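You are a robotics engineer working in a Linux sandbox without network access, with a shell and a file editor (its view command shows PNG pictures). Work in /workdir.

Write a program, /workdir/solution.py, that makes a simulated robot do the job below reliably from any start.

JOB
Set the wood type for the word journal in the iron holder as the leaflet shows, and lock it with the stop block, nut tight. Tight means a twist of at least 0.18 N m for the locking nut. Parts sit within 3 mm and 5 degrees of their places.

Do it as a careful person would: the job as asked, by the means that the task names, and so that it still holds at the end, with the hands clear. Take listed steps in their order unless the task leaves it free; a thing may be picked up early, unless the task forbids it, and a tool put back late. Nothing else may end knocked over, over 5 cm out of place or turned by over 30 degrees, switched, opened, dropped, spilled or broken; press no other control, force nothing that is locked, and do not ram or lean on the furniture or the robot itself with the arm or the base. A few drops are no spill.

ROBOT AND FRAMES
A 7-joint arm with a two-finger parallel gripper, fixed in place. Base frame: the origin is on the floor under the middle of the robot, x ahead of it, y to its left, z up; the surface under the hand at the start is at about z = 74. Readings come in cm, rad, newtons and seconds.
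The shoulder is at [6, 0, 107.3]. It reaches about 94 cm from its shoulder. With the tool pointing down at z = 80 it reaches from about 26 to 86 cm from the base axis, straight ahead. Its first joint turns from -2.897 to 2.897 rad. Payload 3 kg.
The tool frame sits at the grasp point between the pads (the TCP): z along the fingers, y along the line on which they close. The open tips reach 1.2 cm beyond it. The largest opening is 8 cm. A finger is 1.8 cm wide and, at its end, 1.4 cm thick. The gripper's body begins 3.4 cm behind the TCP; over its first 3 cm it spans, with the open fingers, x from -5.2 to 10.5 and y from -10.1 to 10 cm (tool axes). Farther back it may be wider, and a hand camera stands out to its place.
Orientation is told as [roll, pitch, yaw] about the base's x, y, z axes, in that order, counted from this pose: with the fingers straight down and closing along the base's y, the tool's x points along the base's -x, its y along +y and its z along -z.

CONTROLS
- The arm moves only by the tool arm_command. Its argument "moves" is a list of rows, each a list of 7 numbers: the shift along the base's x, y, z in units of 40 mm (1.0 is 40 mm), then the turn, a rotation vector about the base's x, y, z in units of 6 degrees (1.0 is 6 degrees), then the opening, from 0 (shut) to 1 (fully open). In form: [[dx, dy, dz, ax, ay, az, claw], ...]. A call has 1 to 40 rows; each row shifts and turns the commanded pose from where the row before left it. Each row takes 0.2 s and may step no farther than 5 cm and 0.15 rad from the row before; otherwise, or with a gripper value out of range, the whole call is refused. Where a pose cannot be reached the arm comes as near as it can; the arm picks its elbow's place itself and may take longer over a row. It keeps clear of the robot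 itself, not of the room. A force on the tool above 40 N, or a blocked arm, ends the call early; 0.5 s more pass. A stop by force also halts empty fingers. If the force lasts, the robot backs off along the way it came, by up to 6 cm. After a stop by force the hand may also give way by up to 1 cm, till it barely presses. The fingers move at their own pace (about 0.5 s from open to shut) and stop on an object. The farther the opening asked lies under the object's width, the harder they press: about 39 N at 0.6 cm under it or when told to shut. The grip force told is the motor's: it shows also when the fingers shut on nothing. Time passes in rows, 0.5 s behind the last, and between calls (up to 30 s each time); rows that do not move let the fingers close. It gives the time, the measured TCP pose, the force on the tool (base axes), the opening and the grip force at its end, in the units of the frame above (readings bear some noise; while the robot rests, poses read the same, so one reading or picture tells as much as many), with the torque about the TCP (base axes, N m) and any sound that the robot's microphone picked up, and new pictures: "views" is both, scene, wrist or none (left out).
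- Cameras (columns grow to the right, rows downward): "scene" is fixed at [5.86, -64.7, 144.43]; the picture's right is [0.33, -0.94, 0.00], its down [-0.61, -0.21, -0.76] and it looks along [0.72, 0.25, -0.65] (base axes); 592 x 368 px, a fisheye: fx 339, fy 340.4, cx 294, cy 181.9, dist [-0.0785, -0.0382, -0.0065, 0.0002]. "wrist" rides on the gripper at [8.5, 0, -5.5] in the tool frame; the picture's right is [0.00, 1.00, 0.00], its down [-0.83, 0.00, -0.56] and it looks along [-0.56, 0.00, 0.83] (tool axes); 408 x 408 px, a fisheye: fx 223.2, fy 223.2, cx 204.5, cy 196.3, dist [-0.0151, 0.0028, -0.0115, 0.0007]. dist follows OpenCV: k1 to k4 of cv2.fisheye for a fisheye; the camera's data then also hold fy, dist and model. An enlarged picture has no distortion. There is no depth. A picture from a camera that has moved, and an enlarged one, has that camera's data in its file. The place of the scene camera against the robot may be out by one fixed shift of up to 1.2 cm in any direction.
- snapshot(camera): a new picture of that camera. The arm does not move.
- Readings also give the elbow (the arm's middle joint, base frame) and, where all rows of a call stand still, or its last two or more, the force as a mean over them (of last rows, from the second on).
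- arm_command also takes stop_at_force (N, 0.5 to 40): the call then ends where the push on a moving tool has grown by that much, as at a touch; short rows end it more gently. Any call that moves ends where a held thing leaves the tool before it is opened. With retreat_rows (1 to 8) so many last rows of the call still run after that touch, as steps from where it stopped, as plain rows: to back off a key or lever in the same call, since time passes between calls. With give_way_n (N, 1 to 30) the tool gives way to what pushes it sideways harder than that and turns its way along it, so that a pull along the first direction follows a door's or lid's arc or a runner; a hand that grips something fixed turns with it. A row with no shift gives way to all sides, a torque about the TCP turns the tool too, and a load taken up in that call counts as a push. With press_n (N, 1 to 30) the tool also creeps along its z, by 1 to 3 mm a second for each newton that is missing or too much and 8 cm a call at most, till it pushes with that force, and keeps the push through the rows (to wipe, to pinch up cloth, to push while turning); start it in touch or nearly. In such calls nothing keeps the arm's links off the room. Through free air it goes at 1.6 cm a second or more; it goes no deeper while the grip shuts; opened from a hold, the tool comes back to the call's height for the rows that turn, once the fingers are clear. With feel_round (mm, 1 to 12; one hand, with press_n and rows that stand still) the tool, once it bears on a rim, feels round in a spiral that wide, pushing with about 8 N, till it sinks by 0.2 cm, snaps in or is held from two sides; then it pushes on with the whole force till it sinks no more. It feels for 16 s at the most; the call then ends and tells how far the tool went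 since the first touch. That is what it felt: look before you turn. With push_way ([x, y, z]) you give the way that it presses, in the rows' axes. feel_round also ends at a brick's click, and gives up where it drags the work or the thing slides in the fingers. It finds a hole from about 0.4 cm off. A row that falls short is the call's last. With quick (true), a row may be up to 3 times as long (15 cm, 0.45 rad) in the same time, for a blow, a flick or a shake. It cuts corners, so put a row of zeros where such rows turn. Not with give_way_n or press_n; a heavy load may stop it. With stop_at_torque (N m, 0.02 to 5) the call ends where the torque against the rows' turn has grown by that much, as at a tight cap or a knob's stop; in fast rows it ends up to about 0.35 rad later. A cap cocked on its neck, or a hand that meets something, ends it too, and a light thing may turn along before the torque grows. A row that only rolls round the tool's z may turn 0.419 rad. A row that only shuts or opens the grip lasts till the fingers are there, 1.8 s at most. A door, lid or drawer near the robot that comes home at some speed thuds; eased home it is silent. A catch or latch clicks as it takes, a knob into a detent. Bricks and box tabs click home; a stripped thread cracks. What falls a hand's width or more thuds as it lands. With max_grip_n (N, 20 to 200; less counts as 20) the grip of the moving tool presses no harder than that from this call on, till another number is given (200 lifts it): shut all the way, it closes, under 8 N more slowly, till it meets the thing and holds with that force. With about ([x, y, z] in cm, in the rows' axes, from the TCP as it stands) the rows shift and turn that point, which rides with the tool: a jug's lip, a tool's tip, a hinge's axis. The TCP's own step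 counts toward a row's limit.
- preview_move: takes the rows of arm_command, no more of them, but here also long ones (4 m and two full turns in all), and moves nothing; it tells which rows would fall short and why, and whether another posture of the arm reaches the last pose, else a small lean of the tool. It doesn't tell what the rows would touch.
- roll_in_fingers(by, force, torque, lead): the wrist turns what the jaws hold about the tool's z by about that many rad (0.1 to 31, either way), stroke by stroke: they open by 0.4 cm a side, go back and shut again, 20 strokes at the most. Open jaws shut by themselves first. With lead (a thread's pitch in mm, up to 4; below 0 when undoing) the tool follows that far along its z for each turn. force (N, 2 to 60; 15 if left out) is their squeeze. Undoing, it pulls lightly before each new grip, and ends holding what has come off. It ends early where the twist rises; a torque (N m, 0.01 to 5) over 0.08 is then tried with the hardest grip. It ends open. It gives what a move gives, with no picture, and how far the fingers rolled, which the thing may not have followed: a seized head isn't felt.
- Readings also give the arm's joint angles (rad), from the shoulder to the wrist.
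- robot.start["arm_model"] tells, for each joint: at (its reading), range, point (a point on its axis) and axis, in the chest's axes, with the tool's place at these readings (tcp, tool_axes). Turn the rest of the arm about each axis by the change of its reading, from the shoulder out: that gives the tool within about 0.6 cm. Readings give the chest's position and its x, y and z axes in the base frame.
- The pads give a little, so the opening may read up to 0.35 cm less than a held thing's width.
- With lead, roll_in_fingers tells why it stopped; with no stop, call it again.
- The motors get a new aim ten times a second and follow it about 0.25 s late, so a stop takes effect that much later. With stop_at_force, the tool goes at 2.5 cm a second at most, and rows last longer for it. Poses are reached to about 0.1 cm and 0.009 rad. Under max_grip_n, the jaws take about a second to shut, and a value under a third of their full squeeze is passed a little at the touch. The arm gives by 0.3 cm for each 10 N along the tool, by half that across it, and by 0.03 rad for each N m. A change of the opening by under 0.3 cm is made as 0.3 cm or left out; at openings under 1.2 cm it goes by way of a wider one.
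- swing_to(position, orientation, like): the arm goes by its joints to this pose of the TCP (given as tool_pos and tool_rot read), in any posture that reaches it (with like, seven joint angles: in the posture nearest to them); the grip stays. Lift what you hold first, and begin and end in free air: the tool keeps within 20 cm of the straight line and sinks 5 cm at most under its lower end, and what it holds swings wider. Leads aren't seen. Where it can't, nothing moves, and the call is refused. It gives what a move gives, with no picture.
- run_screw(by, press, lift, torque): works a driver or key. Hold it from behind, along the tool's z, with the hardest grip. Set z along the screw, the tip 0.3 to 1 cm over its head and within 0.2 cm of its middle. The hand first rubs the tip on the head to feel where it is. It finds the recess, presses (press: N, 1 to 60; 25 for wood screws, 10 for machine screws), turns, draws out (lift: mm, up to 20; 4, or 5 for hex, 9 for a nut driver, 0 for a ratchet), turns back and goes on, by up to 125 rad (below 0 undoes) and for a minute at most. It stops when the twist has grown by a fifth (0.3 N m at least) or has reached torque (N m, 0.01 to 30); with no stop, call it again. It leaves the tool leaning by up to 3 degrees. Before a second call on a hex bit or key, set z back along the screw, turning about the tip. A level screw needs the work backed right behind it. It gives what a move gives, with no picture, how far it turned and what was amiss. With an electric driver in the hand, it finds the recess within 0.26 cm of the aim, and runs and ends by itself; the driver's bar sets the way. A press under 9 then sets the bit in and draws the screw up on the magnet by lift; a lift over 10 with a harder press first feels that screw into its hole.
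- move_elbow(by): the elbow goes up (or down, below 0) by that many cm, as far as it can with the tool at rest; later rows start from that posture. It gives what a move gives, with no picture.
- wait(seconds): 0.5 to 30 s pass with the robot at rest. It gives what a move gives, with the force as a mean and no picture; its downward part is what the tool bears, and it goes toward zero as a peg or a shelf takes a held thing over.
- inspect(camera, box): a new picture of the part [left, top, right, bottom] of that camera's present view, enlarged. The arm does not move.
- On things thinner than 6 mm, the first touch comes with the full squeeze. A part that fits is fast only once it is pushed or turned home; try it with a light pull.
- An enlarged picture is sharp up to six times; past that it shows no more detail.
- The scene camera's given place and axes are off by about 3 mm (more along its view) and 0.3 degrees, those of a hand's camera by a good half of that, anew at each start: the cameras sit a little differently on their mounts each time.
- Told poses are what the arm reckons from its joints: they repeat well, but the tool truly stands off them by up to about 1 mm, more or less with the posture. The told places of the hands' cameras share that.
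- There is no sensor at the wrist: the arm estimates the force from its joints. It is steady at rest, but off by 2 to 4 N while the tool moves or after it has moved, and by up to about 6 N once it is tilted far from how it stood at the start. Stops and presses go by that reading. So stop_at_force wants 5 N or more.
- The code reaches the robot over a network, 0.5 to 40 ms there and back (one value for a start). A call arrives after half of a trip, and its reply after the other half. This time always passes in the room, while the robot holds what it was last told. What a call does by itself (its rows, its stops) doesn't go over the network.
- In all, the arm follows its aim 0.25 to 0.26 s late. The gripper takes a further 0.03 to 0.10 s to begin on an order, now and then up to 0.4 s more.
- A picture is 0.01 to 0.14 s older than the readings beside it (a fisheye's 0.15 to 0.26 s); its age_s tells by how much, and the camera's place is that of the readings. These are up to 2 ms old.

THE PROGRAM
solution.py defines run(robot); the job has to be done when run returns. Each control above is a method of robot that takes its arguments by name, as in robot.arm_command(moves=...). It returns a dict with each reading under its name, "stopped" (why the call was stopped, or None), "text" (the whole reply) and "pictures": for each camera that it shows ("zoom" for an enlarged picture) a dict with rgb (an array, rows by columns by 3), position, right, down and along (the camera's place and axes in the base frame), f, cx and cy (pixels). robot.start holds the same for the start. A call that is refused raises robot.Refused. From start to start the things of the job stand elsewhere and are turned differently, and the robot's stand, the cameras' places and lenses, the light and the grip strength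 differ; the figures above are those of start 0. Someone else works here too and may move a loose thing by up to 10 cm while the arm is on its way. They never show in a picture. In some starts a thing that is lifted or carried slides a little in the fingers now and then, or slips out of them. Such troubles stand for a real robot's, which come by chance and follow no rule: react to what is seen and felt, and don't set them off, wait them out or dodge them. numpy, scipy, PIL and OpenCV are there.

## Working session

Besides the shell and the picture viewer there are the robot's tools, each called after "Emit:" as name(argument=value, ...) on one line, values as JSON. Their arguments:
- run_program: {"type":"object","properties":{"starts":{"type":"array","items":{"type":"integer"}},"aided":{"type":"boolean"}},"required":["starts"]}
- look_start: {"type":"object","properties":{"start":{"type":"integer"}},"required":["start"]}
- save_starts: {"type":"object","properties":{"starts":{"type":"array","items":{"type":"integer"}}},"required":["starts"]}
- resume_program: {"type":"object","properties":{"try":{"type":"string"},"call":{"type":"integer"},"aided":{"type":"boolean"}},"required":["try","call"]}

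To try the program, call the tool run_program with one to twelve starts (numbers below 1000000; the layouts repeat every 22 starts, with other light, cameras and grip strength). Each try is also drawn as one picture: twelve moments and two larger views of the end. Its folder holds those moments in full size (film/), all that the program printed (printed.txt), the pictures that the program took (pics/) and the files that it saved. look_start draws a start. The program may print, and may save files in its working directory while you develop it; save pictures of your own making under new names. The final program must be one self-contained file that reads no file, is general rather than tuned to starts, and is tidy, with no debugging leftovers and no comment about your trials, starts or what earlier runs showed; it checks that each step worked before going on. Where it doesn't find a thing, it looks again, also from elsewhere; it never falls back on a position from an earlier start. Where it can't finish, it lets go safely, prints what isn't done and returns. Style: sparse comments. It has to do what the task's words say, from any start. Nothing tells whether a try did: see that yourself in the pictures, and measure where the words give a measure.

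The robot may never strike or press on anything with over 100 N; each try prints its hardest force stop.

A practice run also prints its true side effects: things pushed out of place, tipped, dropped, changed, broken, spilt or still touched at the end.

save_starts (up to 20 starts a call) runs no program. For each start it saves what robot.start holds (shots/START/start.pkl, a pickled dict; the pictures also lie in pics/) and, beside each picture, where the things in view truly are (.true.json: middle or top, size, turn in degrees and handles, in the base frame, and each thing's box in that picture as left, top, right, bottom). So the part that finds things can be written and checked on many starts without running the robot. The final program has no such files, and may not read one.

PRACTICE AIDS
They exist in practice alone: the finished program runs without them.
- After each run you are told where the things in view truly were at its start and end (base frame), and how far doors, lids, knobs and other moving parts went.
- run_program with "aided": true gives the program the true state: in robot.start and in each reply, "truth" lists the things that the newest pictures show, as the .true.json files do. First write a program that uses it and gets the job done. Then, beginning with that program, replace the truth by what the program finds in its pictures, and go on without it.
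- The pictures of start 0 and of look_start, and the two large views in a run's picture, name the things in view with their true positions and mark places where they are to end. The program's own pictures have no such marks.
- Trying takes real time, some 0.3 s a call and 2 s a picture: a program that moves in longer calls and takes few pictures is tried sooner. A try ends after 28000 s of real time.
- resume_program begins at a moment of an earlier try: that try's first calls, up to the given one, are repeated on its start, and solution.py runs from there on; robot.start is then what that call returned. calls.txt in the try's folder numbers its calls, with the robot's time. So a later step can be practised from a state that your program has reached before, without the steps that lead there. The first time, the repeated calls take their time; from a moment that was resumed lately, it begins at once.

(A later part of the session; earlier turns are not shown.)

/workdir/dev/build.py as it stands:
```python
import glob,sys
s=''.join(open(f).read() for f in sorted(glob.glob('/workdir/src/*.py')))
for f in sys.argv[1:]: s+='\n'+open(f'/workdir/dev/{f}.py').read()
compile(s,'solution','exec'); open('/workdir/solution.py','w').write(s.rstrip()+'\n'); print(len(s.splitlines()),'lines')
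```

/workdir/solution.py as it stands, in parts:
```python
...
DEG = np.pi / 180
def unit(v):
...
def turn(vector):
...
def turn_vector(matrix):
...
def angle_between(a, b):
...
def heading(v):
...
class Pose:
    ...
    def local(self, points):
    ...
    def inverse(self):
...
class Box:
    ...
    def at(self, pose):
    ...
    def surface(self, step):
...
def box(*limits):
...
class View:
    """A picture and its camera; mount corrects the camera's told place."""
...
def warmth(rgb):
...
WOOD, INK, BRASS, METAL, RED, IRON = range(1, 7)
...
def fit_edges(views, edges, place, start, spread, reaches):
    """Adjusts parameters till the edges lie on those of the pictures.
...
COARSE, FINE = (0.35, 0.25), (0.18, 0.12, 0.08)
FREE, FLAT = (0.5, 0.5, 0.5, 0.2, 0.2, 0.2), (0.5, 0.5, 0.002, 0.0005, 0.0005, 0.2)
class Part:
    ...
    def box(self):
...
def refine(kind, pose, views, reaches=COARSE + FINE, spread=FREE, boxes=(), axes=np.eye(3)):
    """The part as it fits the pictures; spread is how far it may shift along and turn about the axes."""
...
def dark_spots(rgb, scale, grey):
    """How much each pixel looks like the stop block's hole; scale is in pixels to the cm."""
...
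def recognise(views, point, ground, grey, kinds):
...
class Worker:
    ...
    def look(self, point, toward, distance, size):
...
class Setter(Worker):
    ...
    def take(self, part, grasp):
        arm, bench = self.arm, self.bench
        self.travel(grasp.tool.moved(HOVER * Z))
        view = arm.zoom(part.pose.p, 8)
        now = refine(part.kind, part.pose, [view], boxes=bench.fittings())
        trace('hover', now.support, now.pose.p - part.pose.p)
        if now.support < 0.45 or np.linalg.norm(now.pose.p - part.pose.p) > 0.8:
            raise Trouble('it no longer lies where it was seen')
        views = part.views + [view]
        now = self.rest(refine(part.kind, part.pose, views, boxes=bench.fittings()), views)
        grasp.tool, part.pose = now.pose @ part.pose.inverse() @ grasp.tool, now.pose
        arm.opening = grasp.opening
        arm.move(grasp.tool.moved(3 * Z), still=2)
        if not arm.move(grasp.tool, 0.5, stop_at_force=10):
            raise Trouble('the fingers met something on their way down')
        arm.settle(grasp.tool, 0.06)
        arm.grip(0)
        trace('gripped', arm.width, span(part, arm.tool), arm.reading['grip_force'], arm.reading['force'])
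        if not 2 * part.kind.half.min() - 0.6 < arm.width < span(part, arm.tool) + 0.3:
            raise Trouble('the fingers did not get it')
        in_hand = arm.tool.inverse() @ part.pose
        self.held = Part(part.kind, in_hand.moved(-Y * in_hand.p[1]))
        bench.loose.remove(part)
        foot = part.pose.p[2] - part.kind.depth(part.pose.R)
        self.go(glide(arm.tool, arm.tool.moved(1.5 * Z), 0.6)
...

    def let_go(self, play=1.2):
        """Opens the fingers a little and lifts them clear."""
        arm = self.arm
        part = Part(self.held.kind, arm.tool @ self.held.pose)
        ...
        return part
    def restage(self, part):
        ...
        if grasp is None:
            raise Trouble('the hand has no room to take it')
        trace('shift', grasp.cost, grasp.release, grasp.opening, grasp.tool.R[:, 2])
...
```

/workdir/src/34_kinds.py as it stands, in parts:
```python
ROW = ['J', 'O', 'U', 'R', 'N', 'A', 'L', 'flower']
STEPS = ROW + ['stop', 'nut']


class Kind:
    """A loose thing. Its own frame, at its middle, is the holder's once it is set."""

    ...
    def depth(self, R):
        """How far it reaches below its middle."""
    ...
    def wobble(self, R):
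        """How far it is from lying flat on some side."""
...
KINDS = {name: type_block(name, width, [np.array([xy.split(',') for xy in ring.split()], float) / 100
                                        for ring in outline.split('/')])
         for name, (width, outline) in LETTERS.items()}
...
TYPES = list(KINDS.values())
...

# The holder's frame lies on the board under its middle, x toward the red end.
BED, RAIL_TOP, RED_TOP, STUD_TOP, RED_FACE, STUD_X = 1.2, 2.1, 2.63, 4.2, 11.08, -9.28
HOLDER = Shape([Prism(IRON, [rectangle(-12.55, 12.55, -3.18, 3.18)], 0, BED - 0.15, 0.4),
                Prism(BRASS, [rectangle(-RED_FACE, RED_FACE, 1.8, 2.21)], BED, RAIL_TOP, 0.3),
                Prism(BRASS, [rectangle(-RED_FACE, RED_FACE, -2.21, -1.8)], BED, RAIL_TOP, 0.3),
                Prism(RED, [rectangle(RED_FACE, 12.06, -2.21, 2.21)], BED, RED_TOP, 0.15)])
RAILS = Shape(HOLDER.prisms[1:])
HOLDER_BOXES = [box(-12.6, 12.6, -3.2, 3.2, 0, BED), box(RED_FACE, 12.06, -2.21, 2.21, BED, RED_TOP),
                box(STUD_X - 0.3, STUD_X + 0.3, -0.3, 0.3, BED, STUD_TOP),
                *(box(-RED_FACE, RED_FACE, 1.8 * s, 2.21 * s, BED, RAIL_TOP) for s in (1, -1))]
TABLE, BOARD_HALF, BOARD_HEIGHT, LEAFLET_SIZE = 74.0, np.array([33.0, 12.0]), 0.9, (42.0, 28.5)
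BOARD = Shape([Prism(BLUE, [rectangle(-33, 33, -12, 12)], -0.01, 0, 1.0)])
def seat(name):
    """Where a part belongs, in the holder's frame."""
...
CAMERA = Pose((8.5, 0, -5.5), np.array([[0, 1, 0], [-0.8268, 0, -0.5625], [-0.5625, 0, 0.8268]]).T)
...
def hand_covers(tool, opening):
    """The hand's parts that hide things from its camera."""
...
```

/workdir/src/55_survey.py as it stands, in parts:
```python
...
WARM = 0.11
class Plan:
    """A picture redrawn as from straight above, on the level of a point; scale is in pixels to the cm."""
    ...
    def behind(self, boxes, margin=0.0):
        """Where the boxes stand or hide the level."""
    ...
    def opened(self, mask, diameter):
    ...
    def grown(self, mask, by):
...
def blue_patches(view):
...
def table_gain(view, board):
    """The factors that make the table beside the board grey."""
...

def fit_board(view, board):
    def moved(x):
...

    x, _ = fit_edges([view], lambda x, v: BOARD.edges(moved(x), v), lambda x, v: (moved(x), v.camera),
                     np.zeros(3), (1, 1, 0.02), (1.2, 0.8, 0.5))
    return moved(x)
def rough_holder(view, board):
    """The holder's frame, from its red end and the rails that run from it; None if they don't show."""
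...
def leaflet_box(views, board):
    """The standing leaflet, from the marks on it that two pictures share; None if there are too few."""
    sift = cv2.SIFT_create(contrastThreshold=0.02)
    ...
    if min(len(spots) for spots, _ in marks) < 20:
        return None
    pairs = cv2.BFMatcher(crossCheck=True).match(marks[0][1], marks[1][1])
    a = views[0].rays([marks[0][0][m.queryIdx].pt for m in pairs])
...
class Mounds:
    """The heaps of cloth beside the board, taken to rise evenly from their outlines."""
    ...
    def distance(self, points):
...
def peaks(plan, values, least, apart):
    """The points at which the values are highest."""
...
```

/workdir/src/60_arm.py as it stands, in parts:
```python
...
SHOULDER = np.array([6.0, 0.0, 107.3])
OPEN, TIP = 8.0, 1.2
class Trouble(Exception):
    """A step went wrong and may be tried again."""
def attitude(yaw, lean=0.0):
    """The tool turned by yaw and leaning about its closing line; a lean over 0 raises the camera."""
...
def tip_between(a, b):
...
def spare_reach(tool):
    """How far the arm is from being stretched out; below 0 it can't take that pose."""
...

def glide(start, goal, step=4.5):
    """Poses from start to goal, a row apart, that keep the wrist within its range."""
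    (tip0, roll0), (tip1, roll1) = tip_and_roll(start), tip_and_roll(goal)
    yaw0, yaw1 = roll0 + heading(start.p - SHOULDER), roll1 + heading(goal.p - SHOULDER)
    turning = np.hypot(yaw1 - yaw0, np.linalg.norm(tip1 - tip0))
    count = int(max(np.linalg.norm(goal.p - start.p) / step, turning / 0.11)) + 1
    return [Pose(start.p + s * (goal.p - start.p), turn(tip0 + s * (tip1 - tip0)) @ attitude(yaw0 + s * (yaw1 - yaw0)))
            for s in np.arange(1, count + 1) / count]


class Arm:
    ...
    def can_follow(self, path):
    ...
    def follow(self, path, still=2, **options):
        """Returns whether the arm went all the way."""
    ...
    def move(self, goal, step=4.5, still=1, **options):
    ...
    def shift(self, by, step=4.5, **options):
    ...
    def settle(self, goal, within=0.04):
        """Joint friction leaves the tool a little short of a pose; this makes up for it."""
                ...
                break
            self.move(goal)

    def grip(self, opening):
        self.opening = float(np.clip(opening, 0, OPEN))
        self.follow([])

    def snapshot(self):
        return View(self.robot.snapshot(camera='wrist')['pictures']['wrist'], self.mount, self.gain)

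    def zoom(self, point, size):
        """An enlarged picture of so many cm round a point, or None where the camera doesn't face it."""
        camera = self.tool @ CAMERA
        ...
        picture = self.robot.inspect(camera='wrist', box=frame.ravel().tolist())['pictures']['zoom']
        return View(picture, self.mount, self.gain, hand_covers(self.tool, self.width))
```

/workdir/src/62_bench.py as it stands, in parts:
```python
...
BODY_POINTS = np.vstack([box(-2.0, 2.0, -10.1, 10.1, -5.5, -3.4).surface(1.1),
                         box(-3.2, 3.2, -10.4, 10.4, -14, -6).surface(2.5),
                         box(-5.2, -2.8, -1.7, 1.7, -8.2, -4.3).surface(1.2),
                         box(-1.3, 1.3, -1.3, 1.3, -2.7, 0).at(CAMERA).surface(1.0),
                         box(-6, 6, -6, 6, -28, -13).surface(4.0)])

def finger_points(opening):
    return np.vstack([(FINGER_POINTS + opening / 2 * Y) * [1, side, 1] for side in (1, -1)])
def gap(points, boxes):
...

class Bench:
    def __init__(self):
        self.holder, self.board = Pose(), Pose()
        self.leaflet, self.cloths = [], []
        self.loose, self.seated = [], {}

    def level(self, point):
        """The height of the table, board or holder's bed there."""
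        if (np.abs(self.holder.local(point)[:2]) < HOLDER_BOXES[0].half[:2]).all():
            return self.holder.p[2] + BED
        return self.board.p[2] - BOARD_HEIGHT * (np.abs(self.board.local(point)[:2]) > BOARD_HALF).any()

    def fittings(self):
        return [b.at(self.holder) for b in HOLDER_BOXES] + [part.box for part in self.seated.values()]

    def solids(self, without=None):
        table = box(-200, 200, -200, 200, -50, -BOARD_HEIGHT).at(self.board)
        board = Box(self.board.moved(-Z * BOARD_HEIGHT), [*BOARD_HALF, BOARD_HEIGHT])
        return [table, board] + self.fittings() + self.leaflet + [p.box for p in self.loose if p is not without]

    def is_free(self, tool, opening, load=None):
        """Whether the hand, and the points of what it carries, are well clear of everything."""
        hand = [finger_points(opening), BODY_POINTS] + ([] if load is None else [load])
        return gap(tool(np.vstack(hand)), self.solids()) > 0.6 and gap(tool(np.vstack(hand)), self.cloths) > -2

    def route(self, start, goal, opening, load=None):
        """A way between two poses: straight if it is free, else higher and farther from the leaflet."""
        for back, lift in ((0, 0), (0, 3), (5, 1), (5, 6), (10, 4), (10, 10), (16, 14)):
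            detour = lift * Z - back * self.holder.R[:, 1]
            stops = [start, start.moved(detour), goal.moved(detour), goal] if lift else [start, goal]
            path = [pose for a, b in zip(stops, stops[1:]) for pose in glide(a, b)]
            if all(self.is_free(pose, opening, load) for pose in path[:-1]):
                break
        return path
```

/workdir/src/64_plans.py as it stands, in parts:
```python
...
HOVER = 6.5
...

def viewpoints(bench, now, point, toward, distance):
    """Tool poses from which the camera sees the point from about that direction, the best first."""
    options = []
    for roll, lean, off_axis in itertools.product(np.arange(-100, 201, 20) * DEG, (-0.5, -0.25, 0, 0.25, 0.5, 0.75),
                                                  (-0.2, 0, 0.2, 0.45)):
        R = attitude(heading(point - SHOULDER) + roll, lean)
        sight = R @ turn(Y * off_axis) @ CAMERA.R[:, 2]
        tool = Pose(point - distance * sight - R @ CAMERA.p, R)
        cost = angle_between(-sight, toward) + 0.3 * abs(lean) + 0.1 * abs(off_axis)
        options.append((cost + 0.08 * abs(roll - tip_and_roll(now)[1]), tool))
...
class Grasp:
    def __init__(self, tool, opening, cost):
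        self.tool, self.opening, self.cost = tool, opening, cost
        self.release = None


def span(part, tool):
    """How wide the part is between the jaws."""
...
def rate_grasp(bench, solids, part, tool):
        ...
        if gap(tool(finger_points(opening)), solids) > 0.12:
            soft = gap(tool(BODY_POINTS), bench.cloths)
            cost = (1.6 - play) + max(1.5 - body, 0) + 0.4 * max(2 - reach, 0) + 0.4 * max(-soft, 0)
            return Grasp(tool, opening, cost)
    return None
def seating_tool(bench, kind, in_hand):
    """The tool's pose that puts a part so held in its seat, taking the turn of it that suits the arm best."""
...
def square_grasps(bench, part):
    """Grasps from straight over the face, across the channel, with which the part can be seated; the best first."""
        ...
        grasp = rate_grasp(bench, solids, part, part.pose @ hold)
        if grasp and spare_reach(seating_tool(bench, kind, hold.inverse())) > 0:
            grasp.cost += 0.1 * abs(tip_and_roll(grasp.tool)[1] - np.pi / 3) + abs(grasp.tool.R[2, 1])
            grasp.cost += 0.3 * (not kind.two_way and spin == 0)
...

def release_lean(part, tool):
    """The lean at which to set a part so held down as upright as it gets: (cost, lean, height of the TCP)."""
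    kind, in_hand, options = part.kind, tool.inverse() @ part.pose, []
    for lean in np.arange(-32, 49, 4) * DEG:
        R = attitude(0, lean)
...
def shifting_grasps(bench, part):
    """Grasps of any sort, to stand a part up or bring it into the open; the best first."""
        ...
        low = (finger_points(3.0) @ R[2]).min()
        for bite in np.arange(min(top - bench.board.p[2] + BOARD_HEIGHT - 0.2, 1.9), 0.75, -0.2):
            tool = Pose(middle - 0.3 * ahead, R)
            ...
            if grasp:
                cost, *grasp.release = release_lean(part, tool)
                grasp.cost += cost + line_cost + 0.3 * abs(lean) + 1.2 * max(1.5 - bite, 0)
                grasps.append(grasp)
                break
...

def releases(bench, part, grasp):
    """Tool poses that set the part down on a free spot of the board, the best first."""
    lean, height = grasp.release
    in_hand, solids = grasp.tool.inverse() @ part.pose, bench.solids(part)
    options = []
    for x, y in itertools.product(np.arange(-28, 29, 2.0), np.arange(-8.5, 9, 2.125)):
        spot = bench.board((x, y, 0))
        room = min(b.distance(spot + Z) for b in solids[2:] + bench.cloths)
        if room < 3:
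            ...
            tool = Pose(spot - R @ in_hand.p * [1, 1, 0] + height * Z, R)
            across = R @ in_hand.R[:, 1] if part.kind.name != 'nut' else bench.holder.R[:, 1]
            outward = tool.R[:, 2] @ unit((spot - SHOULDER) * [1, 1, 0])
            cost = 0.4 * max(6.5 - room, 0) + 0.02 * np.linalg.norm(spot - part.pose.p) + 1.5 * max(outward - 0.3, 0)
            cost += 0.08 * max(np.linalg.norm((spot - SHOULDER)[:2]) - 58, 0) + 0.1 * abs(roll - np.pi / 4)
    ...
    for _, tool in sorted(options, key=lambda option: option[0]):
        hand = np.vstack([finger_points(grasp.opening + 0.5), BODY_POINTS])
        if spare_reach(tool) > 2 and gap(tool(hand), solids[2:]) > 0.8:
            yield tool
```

View /tmp/a.png

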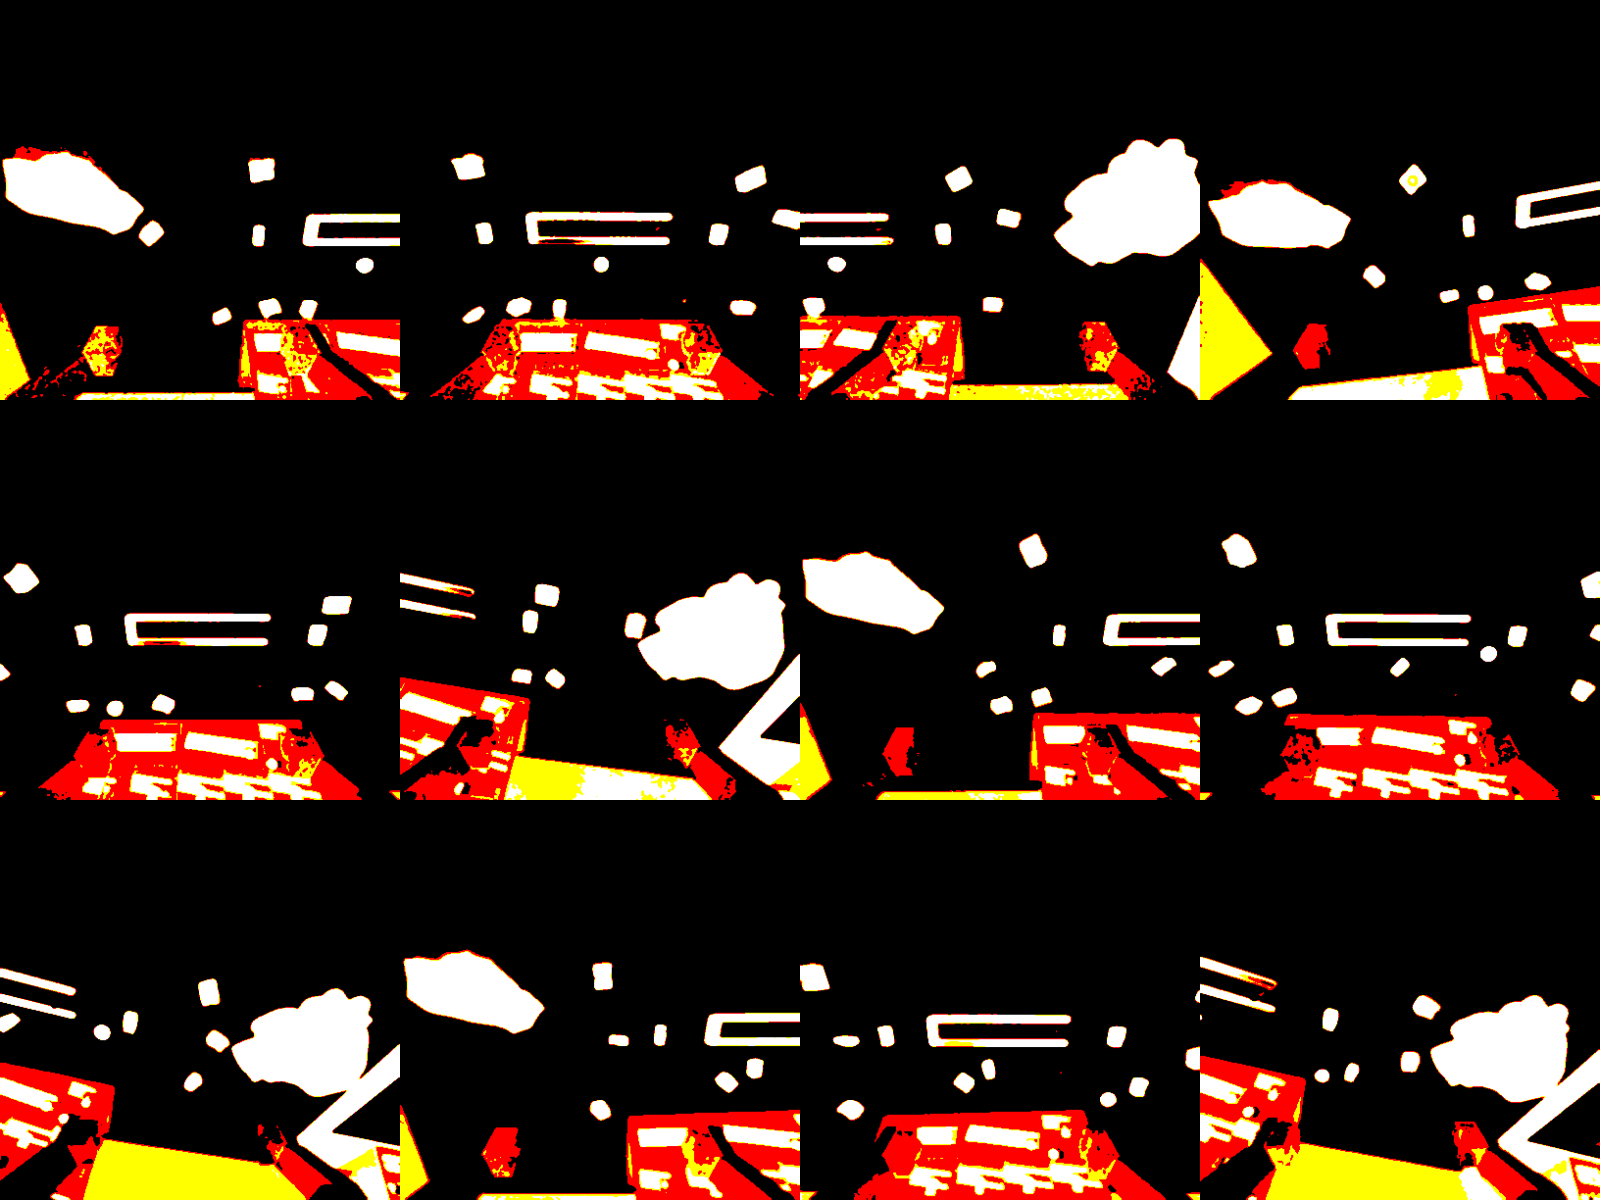

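```bash
cd /workdir && cp -r src src_bak1 && python3 - <<'E'
def sub(f,a,b):
    s=open(f).read(); assert a in s,(f,a); open(f,'w').write(s.replace(a,b))
sub('src/55_survey.py',"def fit_board(view, board):","def fit_board(views, board):")
sub('src/55_survey.py',"fit_edges([view], lambda x, v: BOARD","fit_edges(views, lambda x, v: BOARD")
sub('src/55_survey.py',"(1.2, 0.8, 0.5))","(1.0, 0.6, 0.4))")
f='src/60_arm.py'
sub(f,'''def glide(start, goal, step=4.5):
    """Poses from start to goal, a row apart, that keep the wrist within its range."""
''','''def polyline(points, count):
    """So many points, evenly spaced, along the line through the given ones; the first is left out."""
    points = np.array(points)
    along = np.r_[0, np.cumsum(np.linalg.norm(np.diff(points, axis=0), axis=1) + 1e-6)]
    return np.column_stack([np.interp(np.linspace(0, along[-1], count + 1)[1:], along, c) for c in points.T])


def length(points):
    return np.linalg.norm(np.diff(points, axis=0), axis=1).sum()


def glide(start, goal, step=4.5, via=()):
    """Poses from start to goal, a row apart, that keep the wrist within its range."""
''')
sub(f,'''    count = int(max(np.linalg.norm(goal.p - start.p) / step, turning / 0.11)) + 1
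    return [Pose(start.p + s * (goal.p - start.p), turn(tip0 + s * (tip1 - tip0)) @ attitude(yaw0 + s * (yaw1 - yaw0)))
            for s in np.arange(1, count + 1) / count]
''','''    way = [start.p, *via, goal.p]
    count = int(max(length(way) / step, turning / 0.11)) + 1
    return [Pose(p, turn(tip0 + s * (tip1 - tip0)) @ attitude(yaw0 + s * (yaw1 - yaw0)))
            for p, s in zip(polyline(way, count), np.arange(1, count + 1) / count)]
''')
sub(f,'''    def zoom(self, point, size):
        """An enlarged picture of so many cm round a point, or None where the camera doesn't face it."""''','''    def zoom(self, point, size, covers=()):
        """An enlarged picture of so many cm round a point."""''')
sub(f,'''            return None
        half''','''            raise Trouble('the camera does not face the place')
        half''')
sub(f,"hand_covers(self.tool, self.width))","[*hand_covers(self.tool, self.width), *covers])")
sub(f,'''                break
            self.move(goal)
''','''                break
            self.move(goal)
            self.check()

    def check(self):
        if self.reading['stopped']:
            raise Trouble(self.reading['stopped'])
''')

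s=open('src/62_bench.py').read()
s=s[:s.index('class Bench:')]+'''class Bench:
    """The loose parts are told in the base frame, the seated ones in the holder's."""

    def __init__(self):
        self.holder, self.board = Pose(), Pose()
        self.leaflet, self.cloths = [], []
        self.loose, self.seated = [], {}

    def slab(self):
        return Box(self.board.moved(-Z * BOARD_HEIGHT), [*BOARD_HALF, BOARD_HEIGHT])

    def row(self):
        return [part.at(self.holder) for part in self.seated.values()]

    def fittings(self):
        return [b.at(self.holder) for b in HOLDER_BOXES] + [part.box for part in self.row()]

    def level(self, point):
        """The height of what a part lies on at that point."""
        tops = [b.pose.p[2] + b.half[2] for b in [self.slab(), HOLDER_BOXES[0].at(self.holder)] + [p.box for p in self.row()]
                if (np.abs(b.pose.local(point)[:2]) < b.half[:2] + 0.3).all()]
        return max(tops, default=TABLE)

    def things(self, without=None):
        return self.fittings() + [p.box for p in self.loose if p is not without]

    def solids(self, without=None):
        return [box(-200, 200, -200, 200, 0, TABLE), self.slab()] + self.leaflet + self.things(without)

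    def is_free(self, tool, opening, load=None):
        """Whether the hand, and the points of what it carries, are well clear of everything."""
        hand = [finger_points(opening), BODY_POINTS] + ([] if load is None else [load])
        return gap(tool(np.vstack(hand)), self.solids() + self.cloths) > 0.6

    def lane(self, start, goal):
        """Points by way of which a carried part passes over as few things as it can."""
        things, (a, b) = self.things(), self.holder.local([start, goal])

        def cost(via):
            way = [start, *via, goal]
            below = polyline(way, 40) * [1, 1, 0] + (self.board.p[2] + 0.5) * Z
            return length(way) * (1 + 6 * np.mean(np.min([t.distance(below) for t in things], 0) < 2.5))

        return min([[]] + [list(self.holder([[a[0], y, max(a[2], b[2])], [b[0], y, max(a[2], b[2])]]))
                           for y in (-13, -10, -7, 7, 10)], key=cost)

    def route(self, start, goal, opening, load=None):
        """A way between two poses: level if it is free, else higher and farther from the leaflet."""
        via = [] if load is None else self.lane(start.p, goal.p)
        for back, lift in ((0, 0), (0, 3), (5, 1), (5, 6), (10, 4), (10, 10), (16, 14)):
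            detour = lift * Z - back * self.holder.R[:, 1]
            a, b = start.moved(detour), goal.moved(detour)
            path = glide(a, b, via=[p + detour for p in via])
            if lift:
                path = glide(start, a) + path + glide(b, goal)
            if all(self.is_free(pose, opening, load) for pose in path[:-1]):
                break
        return path


'''
open('src/62_bench.py','w').write(s)

f='src/64_plans.py'
sub(f,'''def viewpoints(bench, now, point, toward, distance):
    """Tool poses from which the camera sees the point from about that direction, the best first."""
    options = []
    for roll, lean, off_axis in itertools.product(np.arange(-100, 201, 20) * DEG, (-0.5, -0.25, 0, 0.25, 0.5, 0.75),
                                                  (-0.2, 0, 0.2, 0.45)):
''','''def viewpoints(bench, now, point, toward, distance):
    """Tool poses from which the camera sees the point from about that direction, the best first."""
    options = []
    for roll, lean, off_axis in itertools.product(np.arange(-100, 201, 20) * DEG, (-0.5, -0.25, 0, 0.25, 0.5, 0.75),
                                                  (0, 0.2)):
''')
sub(f,"0.3 * abs(lean) + 0.1 * abs(off_axis)","0.3 * abs(lean) - 0.3 * off_axis")
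sub(f,"        self.release = None\n","")
sub(f,'''            soft = gap(tool(BODY_POINTS), bench.cloths)
            cost = (1.6 - play) + max(1.5 - body, 0) + 0.4 * max(2 - reach, 0) + 0.4 * max(-soft, 0)
''','''            cloth = gap(tool(BODY_POINTS), bench.cloths)
            cost = (1.6 - play) + max(1.5 - body, 0) + 0.4 * max(2 - reach, 0) + 1.5 * max(0.5 - cloth, 0)
''')
sub(f,'''        if grasp and spare_reach(seating_tool(bench, kind, hold.inverse())) > 0:
''','''        if (grasp and spare_reach(seating_tool(bench, kind, hold.inverse())) > 0
                and gap(grasp.tool(BODY_POINTS), bench.cloths) > -0.3):
''')
sub(f,'''def release_lean(part, tool):
    """The lean at which to set a part so held down as upright as it gets: (cost, lean, height of the TCP)."""
    kind, in_hand, options = part.kind, tool.inverse() @ part.pose, []
''','''def release_lean(kind, in_hand):
    """The lean at which to set a part so held down as upright as it gets: (cost, lean, height of the TCP)."""
    options = []
''')
sub(f,'''                cost, *grasp.release = release_lean(part, tool)
                grasp.cost += cost + line_cost + 0.3 * abs(lean) + 1.2 * max(1.5 - bite, 0)
''','''                grasp.cost += release_lean(part.kind, tool.inverse() @ part.pose)[0] + line_cost + 0.3 * abs(lean)
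                grasp.cost += 1.2 * max(1.5 - bite, 0) + 8 * max(0.8 - bite, 0)
''')
sub(f,"np.arange(min(top - bench.board.p[2] + BOARD_HEIGHT - 0.2, 1.9), 0.75, -0.2)","np.arange(min(top - TABLE - 0.2, 1.9), 0.35, -0.2)")
sub(f,'''def releases(bench, part, grasp):
    """Tool poses that set the part down on a free spot of the board, the best first."""
    lean, height = grasp.release
    in_hand, solids = grasp.tool.inverse() @ part.pose, bench.solids(part)
    options = []
''','''def releases(bench, held, now, opening):
    """Tool poses that set the held part down on a free spot of the board, the best first."""
    in_hand, solids, options = held.pose, bench.things() + bench.leaflet + bench.cloths, []
    _, lean, height = release_lean(held.kind, in_hand)
''')
sub(f,"for b in solids[2:] + bench.cloths)","for b in solids)")
sub(f,"if part.kind.name != 'nut' else bench","if held.kind.name != 'nut' else bench")
sub(f,"np.linalg.norm(spot - part.pose.p)","np.linalg.norm(spot - now.p)")
sub(f,"finger_points(grasp.opening + 0.5)","finger_points(opening)")
sub(f,"gap(tool(hand), solids[2:])","gap(tool(hand), solids)")
E
cat > src/70_search.py <<'E'
# ---------------------------------------------------------------- looking

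class Missing(Exception):
    """Something was sought everywhere in vain."""


class Looker:
    def __init__(self, robot):
        self.arm, self.bench = Arm(robot), Bench()
        self.held = None
        self.blanks = []

    def way_to(self, goal):
        load = self.held.box.surface(1.0) if self.held else None
        return self.bench.route(self.arm.tool, goal, self.arm.width, load)

    def travel(self, goal):
        self.go(self.way_to(goal))

    def go(self, path):
        self.arm.follow(path)
        self.arm.check()
        if np.linalg.norm(self.arm.tool.p - path[-1].p) > 1.0:
            raise Trouble('the arm fell short of its goal')

    def face(self, point, toward, distance):
        """Turns the camera on a point from about that direction; returns whether there is room and reach for it."""
        for tool in itertools.islice(viewpoints(self.bench, self.arm.tool, point, unit(toward), distance), 12):
            path = self.way_to(tool)
            if self.arm.can_follow(path):
                self.go(path)
                return True
        return False

    def slants(self):
        """Directions to look from: above, the robot's side, and the two ends of the board."""
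        x, y, _ = self.bench.board.R.T
        return [Z - 0.1 * y, unit(Z - 0.8 * y), unit(Z + 0.7 * x - 0.2 * y), unit(Z - 0.7 * x - 0.2 * y)]

    def prepare(self):
        arm, bench = self.arm, self.bench
        overview = self.find_board()
        bench.leaflet = [box(-60, 60, BOARD_HALF[1] + 2, 60, -1, LEAFLET_SIZE[1]).at(bench.board)]
        self.find_holder()
        self.calibrate()
        self.find_leaflet()
        bench.cloths = [Mounds(View(overview, arm.mount, arm.gain), bench.board, bench.leaflet)]
        bench.board = fit_board(self.survey((-33, -11, 11, 33), (-11, 9), self.slants()[0]), bench.board)

    def find_board(self):
        arm, sweep = self.arm, itertools.cycle((0, 0.8, 1.5, -0.8, -1.5))
        patches = blue_patches(View(arm.reading['pictures']['wrist']))
        for _ in range(12):
            middle = patches[0].pose.p if patches else SHOULDER + 60 * turn(Z * next(sweep)) @ X
            bearing = heading(middle - SHOULDER)
            radius = np.clip(np.linalg.norm((middle - SHOULDER)[:2]) - 14, 35, 55)
            self.go(glide(arm.tool, Pose(SHOULDER + turn(Z * bearing) @ (radius, 0, 5), attitude(bearing, 0.1))))
            picture = arm.robot.snapshot(camera='wrist')['pictures']['wrist']
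            patches = blue_patches(View(picture))
            if patches and np.abs(patches[0].half[:2] - BOARD_HALF).max() < 1.3:
                board = patches[0].pose
                self.bench.board = board @ Pose(R=turn(Z * np.pi * (board.R[:, 1] @ (board.p - SHOULDER) < 0)))
                arm.gain = table_gain(View(picture), self.bench.board)
                return picture
        raise Missing('the board')

    def find_holder(self):
        """Returns whether the holder stands elsewhere than was known."""
        arm, bench = self.arm, self.bench
        known = bench.holder
        for toward in self.slants():
            if not self.face(bench.board.p, toward, 34):
                continue
            rough = rough_holder(arm.zoom(bench.board.p, 60), bench.board)
            for guess in [known, rough] if known.p.any() else [rough]:
                bench.holder = guess or known
                if guess and self.fit_holder([arm.zoom(guess.p, 30)], (0.9, 0.6, 0.4, 0.25, 0.2), (1, 1, 0.05)):
                    if np.abs(bench.holder(HOLDER.corners) - known(HOLDER.corners)).max() > 0.3:
                        return True
                    bench.holder = known
                    return False
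        raise Missing('the holder')

    def fit_holder(self, views, reaches, spread, mount_spread=(1e-5, 1e-5)):
        """Corrects the holder's place (x, y, yaw) and the camera's mount; returns whether they fit the pictures."""
        bench, holder, mount = self.bench, self.bench.holder, self.arm.mount
        boxes = [p.box for p in bench.row() + bench.loose + ([self.held.at(self.arm.tool)] if self.held else [])]

        def place(x, view):
            return holder.moved(holder.R[:, :2] @ x[:2], Z * x[2]), view.told @ mount @ Pose(x[3:6], turn(x[6:]))

        def edges(x, view):
            pose, view.camera = place(x, view)
            return HOLDER.edges(pose, view, boxes)

        x, (sorts, support) = fit_edges(views, edges, place, np.zeros(9), [*spread, *np.repeat(mount_spread, 3)], reaches)
        telling = (sorts == BRASS) | (sorts == RED)
        fit = support[telling].sum() / (np.count_nonzero(telling) + 10)
        trace('holder', fit, x[:2], x[2] / DEG, *([x[3:6], x[6:] / DEG] if len(views) > 1 else []))
        if fit > 0.35:
            bench.holder, self.arm.mount = place(x, views[0])[0], mount @ Pose(x[3:6], turn(x[6:]))
        return fit > 0.35

    def calibrate(self):
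        """Looks at the holder from several sides, to place both it and the camera exactly."""
        holder, views = self.bench.holder, []
        for x, roll, lean in ((9, 0, 0.4), (9, 1.57, 0), (-8, 1.57, 0), (-8, 0, 0.4), (-8, -1.1, 0)):
            point, R = holder((x, 0, 2)), attitude(heading(holder.R[:, 1]) + roll, lean)
            tool = Pose(point - R @ CAMERA(19 * Z), R)
            if spare_reach(tool) > 0 and self.bench.is_free(tool, OPEN):
                self.travel(tool)
                views.append(self.arm.zoom(point, 11))
        if not (views and self.fit_holder(views, (0.5, 0.4, 0.3, 0.2, 0.15, 0.1, 0.1, 0.08), (1, 1, 0.05), (0.15, 0.003))):
            raise Trouble('the holder could not be measured')

    def find_leaflet(self):
        """Where it isn't found, all the room behind the board stays out of bounds."""
        bench = self.bench
        for middle, lean in ((0, -0.4), (10, -0.3), (-10, -0.3)):
            R, views = attitude(heading(bench.board.R[:, 1]), lean), []
            for x in (middle + 8, middle - 8):
                point = bench.board((x, 20, 9))
                self.travel(Pose(point - R @ CAMERA(42 * Z), R))
                views.append(self.arm.zoom(point, 46))
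            leaflet = leaflet_box(views, bench.board)
            if leaflet:
                trace('leaflet', bench.holder.local(leaflet.pose(np.array([[-1, -1, -1], [1, -1, -1], [0, -1, 1]]) * leaflet.half)))
                bench.leaflet = [leaflet]
                return

    def survey(self, xs, ys, toward):
        views = []
        for i, x in enumerate(xs):
            for y in ys[::1 - i % 2 * 2]:
                point = self.bench.board((x, y, 0))
                if self.face(point, toward, 33):
                    views.append(self.scan(point, 15.6))
        return views

    def scan(self, middle, radius):
        """Brings what is known of the loose things round a point up to date; returns the picture."""
        bench = self.bench
        view = self.arm.zoom(middle, 2 * radius + 5)
        plan = Plan(view, middle * [1, 1, 0] + (bench.board.p[2] + 0.8) * Z, radius + 5, 10)
        warm = (warmth(plan.rgb) > WARM) & plan.seen
        holes = dark_spots(plan.rgb, plan.scale) * ~plan.grown(~plan.seen, 1)
        for part in bench.loose[:]:
            core = plan.behind([part.box], -0.4)
            if np.linalg.norm((part.pose.p - middle)[:2]) < radius and core.any() and plan.seen[core].all():
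                if holes[core].max() < 0.08 if part.kind.name == 'stop' else warm[core].mean() < 0.5:
                    trace('gone', part.kind.name)
                    bench.loose.remove(part)
        unknown = np.linalg.norm((plan.points - middle)[..., :2], axis=-1) < radius
        unknown &= ~plan.behind(bench.leaflet + bench.things()[1:], 0.25) & ~plan.grown(plan.opened(warm, 6.5), 0.8)
        spots = peaks(plan, plan.depth(warm & unknown), 0.5, 2.3)
        if not any(p.kind.name == 'stop' for p in bench.loose + bench.row()):
            spots += peaks(plan, holes * unknown, 0.2, 2.3)[:3]
        for point in spots:
            if all(p.box.distance(point) > 0.3 for p in bench.loose) and all(length([point, b]) > 1 for b in self.blanks):
                part = self.identify([self.picture(point)], point, bench.level(point))
                if part:
                    bench.loose.append(part)
                else:
                    self.blanks.append(point)
        return view

    def picture(self, point):
        """A picture of that place, with the known things round it left out."""
        bench = self.bench
        near = [(p.kind.shape, p.pose) for p in bench.loose + bench.row() if length([p.pose.p, point]) < 10]
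        return self.arm.zoom(point, 9, near + [(RAILS, bench.holder)])

    def identify(self, views, point, ground):
        """The part that the pictures show at that point, if any; a block on its side is one not seen elsewhere."""
        bench = self.bench
        kinds = [k for k in KINDS.values() if k.name not in bench.seated]
        readings = recognise(views, point, ground, kinds)
        if readings and readings[0].hides_letter:
            unseen = [k for k in kinds if k in TYPES and all(p.kind is not k or p.hides_letter for p in bench.loose)]
            if readings[0].kind not in unseen:
                readings = recognise(views, point, ground, unseen) or readings
        trace('saw', len(views), bench.holder.local(point), *([readings[0].kind.name, readings[0].score, readings[0].tilt / DEG, readings[0].pose.p] if readings else []))
        return readings[0] if readings and readings[0].score > 0.5 else None

    def laid_flat(self, part, views, slack):
        """The part fitted as lying flat on what is under it, or None if it is too far from that."""
        kind, R = part.kind, part.pose.R
        if kind.name == 'nut' and abs(R[2, 2]) < 0.5:
            R = turn(tip_between(R[:, 2], R[:, 2] * [1, 1, 0])) @ R
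        else:
            up = np.abs(R[2]).argmax()
            R = turn(tip_between(R[:, up] * np.sign(R[2, up]), Z)) @ R
        rise = self.bench.level(part.pose.p) + kind.depth(R) - part.pose.p[2]
        if kind.wobble(part.pose.R) > 6 * DEG or abs(rise) > slack:
            return None
        sight = part.pose.p - views[-1].camera.p
        flat = refine(kind, Pose(part.pose.p + sight * rise / sight[2], R), views, COARSE[1:] + FINE, FLAT, self.bench.fittings())
        flat.score = part.score
        return flat if flat.support > part.support - 0.08 else None

    def examine(self, part):
        """Looks closely where a part was seen; returns what lies there now."""
        arm, bench, point = self.arm, self.bench, part.pose.p
        slant = part.pose.R[:, 2] * (0.8 if part.hides_letter else 0.0)
        if not any(self.face(point, Z + slant, distance) for distance in (20, 27, 34)):
            raise Trouble('there is no place to look at it from')
        bench.loose.remove(part)
        views = [self.picture(point)]
        found = self.identify(views, point, max(bench.level(point), point[2] - part.kind.depth(part.pose.R) - 0.5))
        if found:
            plain = found.kind in TYPES and found.score > 0.72 and not found.hides_letter
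            plain = plain and gap(found.box.surface(2), bench.fittings()) > 0.5
            found = plain and self.laid_flat(found, views, 0.7) or self.look_again(found, views)
        if found:
            found.views = views
            bench.loose.append(found)
            trace('examined', found.kind.name, found.score, found.support, found.tilt / DEG, found.pose.p)
        self.scan(point, 9)
        return found

    def look_again(self, part, views):
        """Adds a picture from another side, which tells how far away the part lies and how it leans."""
        point = part.pose.p
        sight = unit(views[0].camera.p - point)
        other = max(self.slants()[1:], key=lambda toward: angle_between(toward, sight) + 0.3 * (toward @ unit(SHOULDER - point)))
        if not self.face(point, other, 20):
            return part
        views.append(self.picture(point))
        part = max((refine(part.kind, part.pose.moved(d * sight), views) for d in np.arange(-1.5, 2.1, 0.5)),
                   key=lambda p: p.support)
        part = self.identify(views, part.pose.p, part.pose.p[2] - part.kind.depth(part.pose.R))
        return part and (self.laid_flat(part, views, 0.3) or part)

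    def searches(self, last):
        """Looks about ever more widely, pausing each time with how doubtful a reading must be to get a closer look."""
        yield 0.0
        if last is not None and self.face(last, self.slants()[0], 33):
            self.scan(last, 15.6)
        yield 0.0
        yield 0.6
        for toward in self.slants():
            self.blanks = []
            self.survey((-33, -11, 11, 33), (-11, 9), toward)
            yield 0.6
            self.survey((-50, -33, -11, 11, 33, 50), (-30,), toward)
            self.survey((50, -50), (-8, 14), toward)
            yield 1.0

    def locate(self, name):
        bench = self.bench

        def certainty(part):
            twins = sum(p.kind is part.kind for p in bench.loose) > 1
            return -1 - part.score if part.kind.name == name else part.score - 0.4 * (part.hides_letter or twins)

        last = next((p.pose.p for p in bench.loose if p.kind.name == name), None)
        for doubt in self.searches(last):
            examined = []
            for _ in range(15):
                part = min((p for p in bench.loose if p not in examined), key=certainty, default=None)
                if part is None or certainty(part) > doubt:
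                    break
                examined.append(self.examine(part))
                if examined[-1] and examined[-1].kind.name == name:
                    return examined[-1]
        raise Missing(TITLES[name])


E
cat > src/80_job.py <<'E'
# ---------------------------------------------------------------- handling

CARRY = STUD_TOP + 1.0
TWIST, PITCH = 0.3, 0.1
THREAD = 0.62
SIDEWAYS = [(0, 0), (0, 0.09), (0, -0.09), (-0.2, 0.17), (-0.2, -0.17)]
ROUNDABOUT = [(0, 0)] + [r * turn(Z * a * DEG)[:2, 0] for r in (0.1, 0.19) for a in (180, 60, -60, 120, -120, 0)]


class Setter(Looker):
    def __init__(self, robot):
        super().__init__(robot)
        self.failed = []

    def choose(self, grasps):
        """The best grasp that the arm reaches and that hasn't failed before."""
        fresh = [g for g in grasps if not any(length([g.tool.p, tool.p]) < 0.7 and (g.tool.R * tool.R).sum(0).min() > 0.95
                                              for tool in self.failed)]
        for grasp in fresh[:12]:
            above = grasp.tool.moved(HOVER * Z)
            if self.arm.can_follow(self.way_to(above) + glide(above, grasp.tool, 1.5)):
                return grasp
        return None

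    def take(self, part, grasp):
        arm, bench = self.arm, self.bench
        self.travel(grasp.tool.moved(HOVER * Z))
        views, boxes = part.views + [arm.zoom(part.pose.p, 8)], bench.things(part)
        now = refine(part.kind, part.pose, views[-1:], boxes=boxes)
        trace('hover', now.support, now.pose.p - part.pose.p)
        if now.support < 0.4 or length([now.pose.p, part.pose.p]) > 0.7:
            raise Trouble('it no longer lies where it was seen')
        now = refine(part.kind, part.pose, views, boxes=boxes)
        now = self.laid_flat(now, views, 0.3) or now
        grasp.tool, part.pose = now.pose @ part.pose.inverse() @ grasp.tool, now.pose
        self.failed.append(grasp.tool)
        arm.opening = grasp.opening
        self.go(glide(arm.tool, grasp.tool.moved(3 * Z)))
        if not arm.move(grasp.tool, 0.4, stop_at_force=10) and arm.tool.p[2] > grasp.tool.p[2] + 0.2:
            raise Trouble('the fingers met something on their way down')
        if length([arm.tool.p, grasp.tool.p]) > 0.15:
            arm.move(grasp.tool)
        arm.grip(0)
        trace('gripped', arm.width, span(part, arm.tool), arm.tool.p - grasp.tool.p, arm.reading['force'])
        if not 2 * part.kind.half.min() - 0.6 < arm.width < span(part, arm.tool) + 0.3:
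            arm.grip(max(grasp.opening, arm.width + 0.6))
            raise Trouble('the fingers did not get it')
        self.failed.pop()
        in_hand = arm.tool.inverse() @ part.pose
        self.held = Part(part.kind, in_hand.moved(-Y * in_hand.p[1]))
        bench.loose.remove(part)

    def lift(self):
        """Raises the held part till it clears the stud and whatever lies about."""
        tool, part = self.arm.tool, self.held.at(self.arm.tool)
        rise = self.bench.holder.p[2] + CARRY - part.pose.p[2] + part.kind.depth(part.pose.R)
        if rise > 0.2:
            self.go(glide(tool, tool.moved(min(rise, 1.5) * Z), 0.5) + glide(tool.moved(min(rise, 1.5) * Z), tool.moved(rise * Z), 2))

    def let_go(self):
        """Opens the fingers a little and lifts them clear."""
        part = self.held.at(self.arm.tool)
        self.arm.grip(self.arm.width + 1.2)
        self.held = None
        self.withdraw()
        return part

    def withdraw(self):
        arm = self.arm
        arm.shift(2.5 * Z, 0.8, still=0)
        arm.opening = OPEN
        arm.shift((HOVER - 2.5) * Z, still=2)

    def put_down(self):
        """Sets the held part on a free spot of the board, as upright as the grasp allows."""
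        arm, bench = self.arm, self.bench
        self.lift()
        for tool in itertools.islice(releases(bench, self.held, arm.tool, arm.width + 1.7), 20):
            above = tool.moved(CARRY * Z)
            path = self.way_to(above)
            if arm.can_follow(path + glide(above, tool, 1.5)):
                self.go(path + glide(above, tool.moved(0.8 * Z), 2))
                arm.move(tool, 0.1, stop_at_force=6)
                trace('put', arm.tool.p - tool.p, arm.reading['force'], arm.reading['stopped'], bench.holder.local(tool.p))
                bench.loose.append(self.let_go())
                return
        raise Trouble('there is no free spot to set it down')

    def restage(self, part):
        """Brings a part into the open, or else a neighbour that is in the hand's way."""
        bench = self.bench
        near = [p for p in bench.loose if p is not part and p.kind.name in STEPS and length([p.pose.p, part.pose.p]) < 7]
        for other in [part] + near:
            if other is not part:
                other = other in bench.loose and self.examine(other)
            grasp = other and other.kind.name in STEPS and self.choose(shifting_grasps(bench, other))
            if grasp:
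                trace('shift', other.kind.name, grasp.cost, grasp.opening, grasp.tool.R[:, 2])
                self.take(other, grasp)
                return self.put_down()
        self.failed = []
        raise Trouble('the hand has no room to take it')

    def measure_held(self):
        """Finds the held part in the fingers, and the holder under it."""
        arm, bench, held = self.arm, self.bench, self.held
        pose = arm.tool @ held.pose
        view = arm.zoom(pose.p, 6)
        part = refine(held.kind, pose, [view], spread=(0.3, 0.1, 0.15, 0.01, 0.1, 0.01), axes=arm.tool.R)
        if held.kind.name == 'nut' and angle_between(part.pose.R[:, 2], pose.R[:, 2]) < 9 * DEG:
            part = refine(held.kind, pose, [view], spread=(0.3, 0.1, 0.15, 0.001, 0.001, 0.001), axes=arm.tool.R)
        trace('in hand', part.support, (arm.tool.inverse() @ part.pose).p - held.pose.p, turn_vector(arm.tool.R.T @ part.pose.R @ pose.R.T @ arm.tool.R) / DEG)
        if part.support < 0.35:
            raise Trouble('it has shifted in the fingers')
        held.pose = arm.tool.inverse() @ part.pose
        below = bench.holder(seat(held.kind.name).p * X + 2 * Z)
        if not self.fit_holder([arm.zoom(below, 13)], COARSE + FINE, (0.05, 0.3, 0.005)):
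            raise Trouble('the holder is not where it was')

    def lower(self, goal, nudges, slack):
        """Lowers the held part to within slack of the goal; where it catches, a little to one side."""
        arm, bench = self.arm, self.bench
        for tries, nudge in enumerate(nudges):
            aim = goal.moved(bench.holder.R[:, :2] @ nudge)
            arm.settle(aim.moved((arm.tool.p[2] - aim.p[2] + 0.15 * (tries > 0)) * Z))
            for _ in range(3):
                start = arm.tool.p[2]
                arm.move(aim, 0.1, stop_at_force=7)
                trace('down', nudge, bench.holder.R.T @ (arm.tool.p - goal.p), arm.reading['force'], bool(arm.reading['stopped']))
                if arm.width < 1:
                    raise Trouble('it slipped out of the fingers')
                if arm.tool.p[2] - goal.p[2] < slack:
                    return
                if start - arm.tool.p[2] < 0.3:
                    break
        raise Trouble('it does not go down into its place')

    def seat_held(self):
        arm, bench, kind = self.arm, self.bench, self.held.kind
        name, along = kind.name, bench.holder.R[:, 0]
        if name == 'stop' and arm.width > kind.half[:2].sum() - 0.03:
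            raise Trouble('it was taken by its longer side')
        back = 0.03 * (name == 'stop')
        if name in ROW:
            before = [p.pose.p[0] - seat(n).p[0] for n, p in bench.seated.items()][-1:]
            back = 0.3 - min(before + [0])
        foot = seat(name).p[2] - kind.half[2]
        self.lift()
        self.travel(seating_tool(bench, kind, self.held.pose).moved((CARRY - foot) * Z - back * along))
        self.measure_held()
        goal = seating_tool(bench, kind, self.held.pose).moved(0.06 * Z)
        if gap(goal(finger_points(arm.width)), bench.fittings()) < 0.02 or gap(goal(BODY_POINTS), bench.solids()) < 0.3:
            raise Trouble('it has shifted in the fingers')
        entry = goal.moved(-back * along)
        self.go(glide(arm.tool, entry.moved(((RED_TOP if name in ROW else STUD_TOP) + 0.2 - foot) * Z), 1.0))
        if name == 'nut':
            self.lower(entry.moved((THREAD - 0.2) * Z), ROUNDABOUT, 0.33)
            return self.screw_on()
        self.lower(entry, SIDEWAYS if name in ROW else ROUNDABOUT, 0.2)
        if name in ROW:
            arm.move(goal.moved(0.2 * along), 0.07, stop_at_force=10)
            trace('slid', bench.holder.R.T @ (arm.tool.p - goal.p), arm.reading['force'], bool(arm.reading['stopped']))
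        self.let_go()
        bench.seated[name] = Part(kind, seat(name))
        self.check_seated(list(bench.seated)[-2:])

    def find_seated(self, name):
        """The part as it sits in the holder, in the holder's frame."""
        bench, part = self.bench, self.bench.seated[name]
        view = self.arm.zoom(bench.holder(part.pose.p), 8)
        others = [b.at(bench.holder) for b in HOLDER_BOXES + [p.box for p in bench.seated.values() if p is not part]]
        readings = [refine(part.kind, bench.holder @ part.pose.moved(-d * X), [view], spread=FLAT, boxes=others) for d in (0, 0.4)]
        return max(readings, key=lambda p: p.support).at(bench.holder.inverse())

    def check_seated(self, names):
        """Where one of these parts is out of place, it and all after it count as loose again."""
        bench = self.bench
        for name in names:
            part = self.find_seated(name)
            off = part.pose.p - seat(name).p
            trace('seated', name, part.support, off, turn_vector(part.pose.R) / DEG)
            if part.support < 0.35 or np.linalg.norm(off) > (0.7 if name in ROW[:-1] else 0.25):
                for later in STEPS[STEPS.index(name):len(bench.seated)]:
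                    bench.loose.append(bench.seated.pop(later).at(bench.holder))
                raise Trouble(f'{TITLES[name]} is not in its place')
            bench.seated[name] = part

    def screw_on(self):
        """Runs the nut down the stud till it is tight."""
        arm, bench, nut = self.arm, self.bench, self.held
        bottom, self.held = seating_tool(bench, nut.kind, nut.pose).p[2], None
        start, rolled = arm.tool, 0.0
        bench.loose.append(nut.at(arm.tool))
        while rolled < 3 * THREAD / PITCH * np.pi:
            arm.reading = arm.robot.roll_in_fingers(by=20, force=15, torque=TWIST, lead=10 * PITCH)
            arm.opening = arm.width
            trace('rolled', arm.tool.p[2] - bottom, arm.reading['fingers rolled'], arm.width, arm.reading['stopped'])
            rolled += max(abs(arm.reading['fingers rolled']), 3)
            if 'torque' in (arm.reading['stopped'] or ''):
                break
            height = max(start.p[2] - rolled / (2 * np.pi) * PITCH, bottom)
            arm.move(Pose((*start.p[:2], height), arm.tool.R), 0.2, stop_at_force=8)
        else:
            raise Trouble('it does not come tight')
        self.withdraw()
        bench.loose.pop()
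        bench.seated['nut'] = Part(nut.kind, seat('nut'))
        self.check_seated(['nut'])

    def recover(self):
        """Gets the hand clear and empty, and finds out how the holder and the row stand."""
        arm, bench = self.arm, self.bench
        arm.follow([])
        if self.held and arm.width < 1:
            fallen = self.held.at(arm.tool)
            fallen.pose.p[2] = bench.level(fallen.pose.p) + fallen.kind.depth(fallen.pose.R)
            bench.loose.append(fallen)
            self.held = None
        if self.held:
            self.lift()
        elif arm.opening < OPEN or not bench.is_free(arm.tool, OPEN):
            self.withdraw()
        if self.held:
            self.put_down()
        if self.find_holder():
            self.calibrate()
        if bench.seated and self.face(bench.row()[-1].pose.p, self.slants()[0], 28):
            self.check_seated(list(bench.seated))
        self.scan(bench.holder.p, 15)

    def advance(self, name):
        """Seats the part, or does one thing that has to come first."""
        bench = self.bench
        part = self.locate(name)
        place = seat(name)
        room = box(place.p[0] - part.kind.half[0] - 0.8, place.p[0] + part.kind.half[0], -4, 4, 0, 9).at(bench.holder)
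        for other in bench.loose:
            if other is not part and gap(other.box.surface(0.5), [room]) < 0:
                other = self.examine(other)
                return other and self.restage(other)
        grasp = self.choose(square_grasps(bench, part))
        if grasp is None:
            return self.restage(part)
        trace('square', grasp.cost, grasp.opening)
        self.take(part, grasp)
        self.seat_held()

    def work(self):
        tries, shaken = dict.fromkeys(STEPS, 0), False
        while len(self.bench.seated) < len(STEPS):
            name = STEPS[len(self.bench.seated)]
            tries[name] += 1
            if tries[name] > 20:
                raise Trouble(f'{TITLES[name]} could not be set')
            try:
                if shaken:
                    self.recover()
                else:
                    self.advance(name)
                shaken = False
            except Trouble as trouble:
                print(f'While setting {TITLES[name]}: {trouble}.')
                shaken = True

    def stand_clear(self):
        if self.held and self.arm.width > 1:
            self.put_down()
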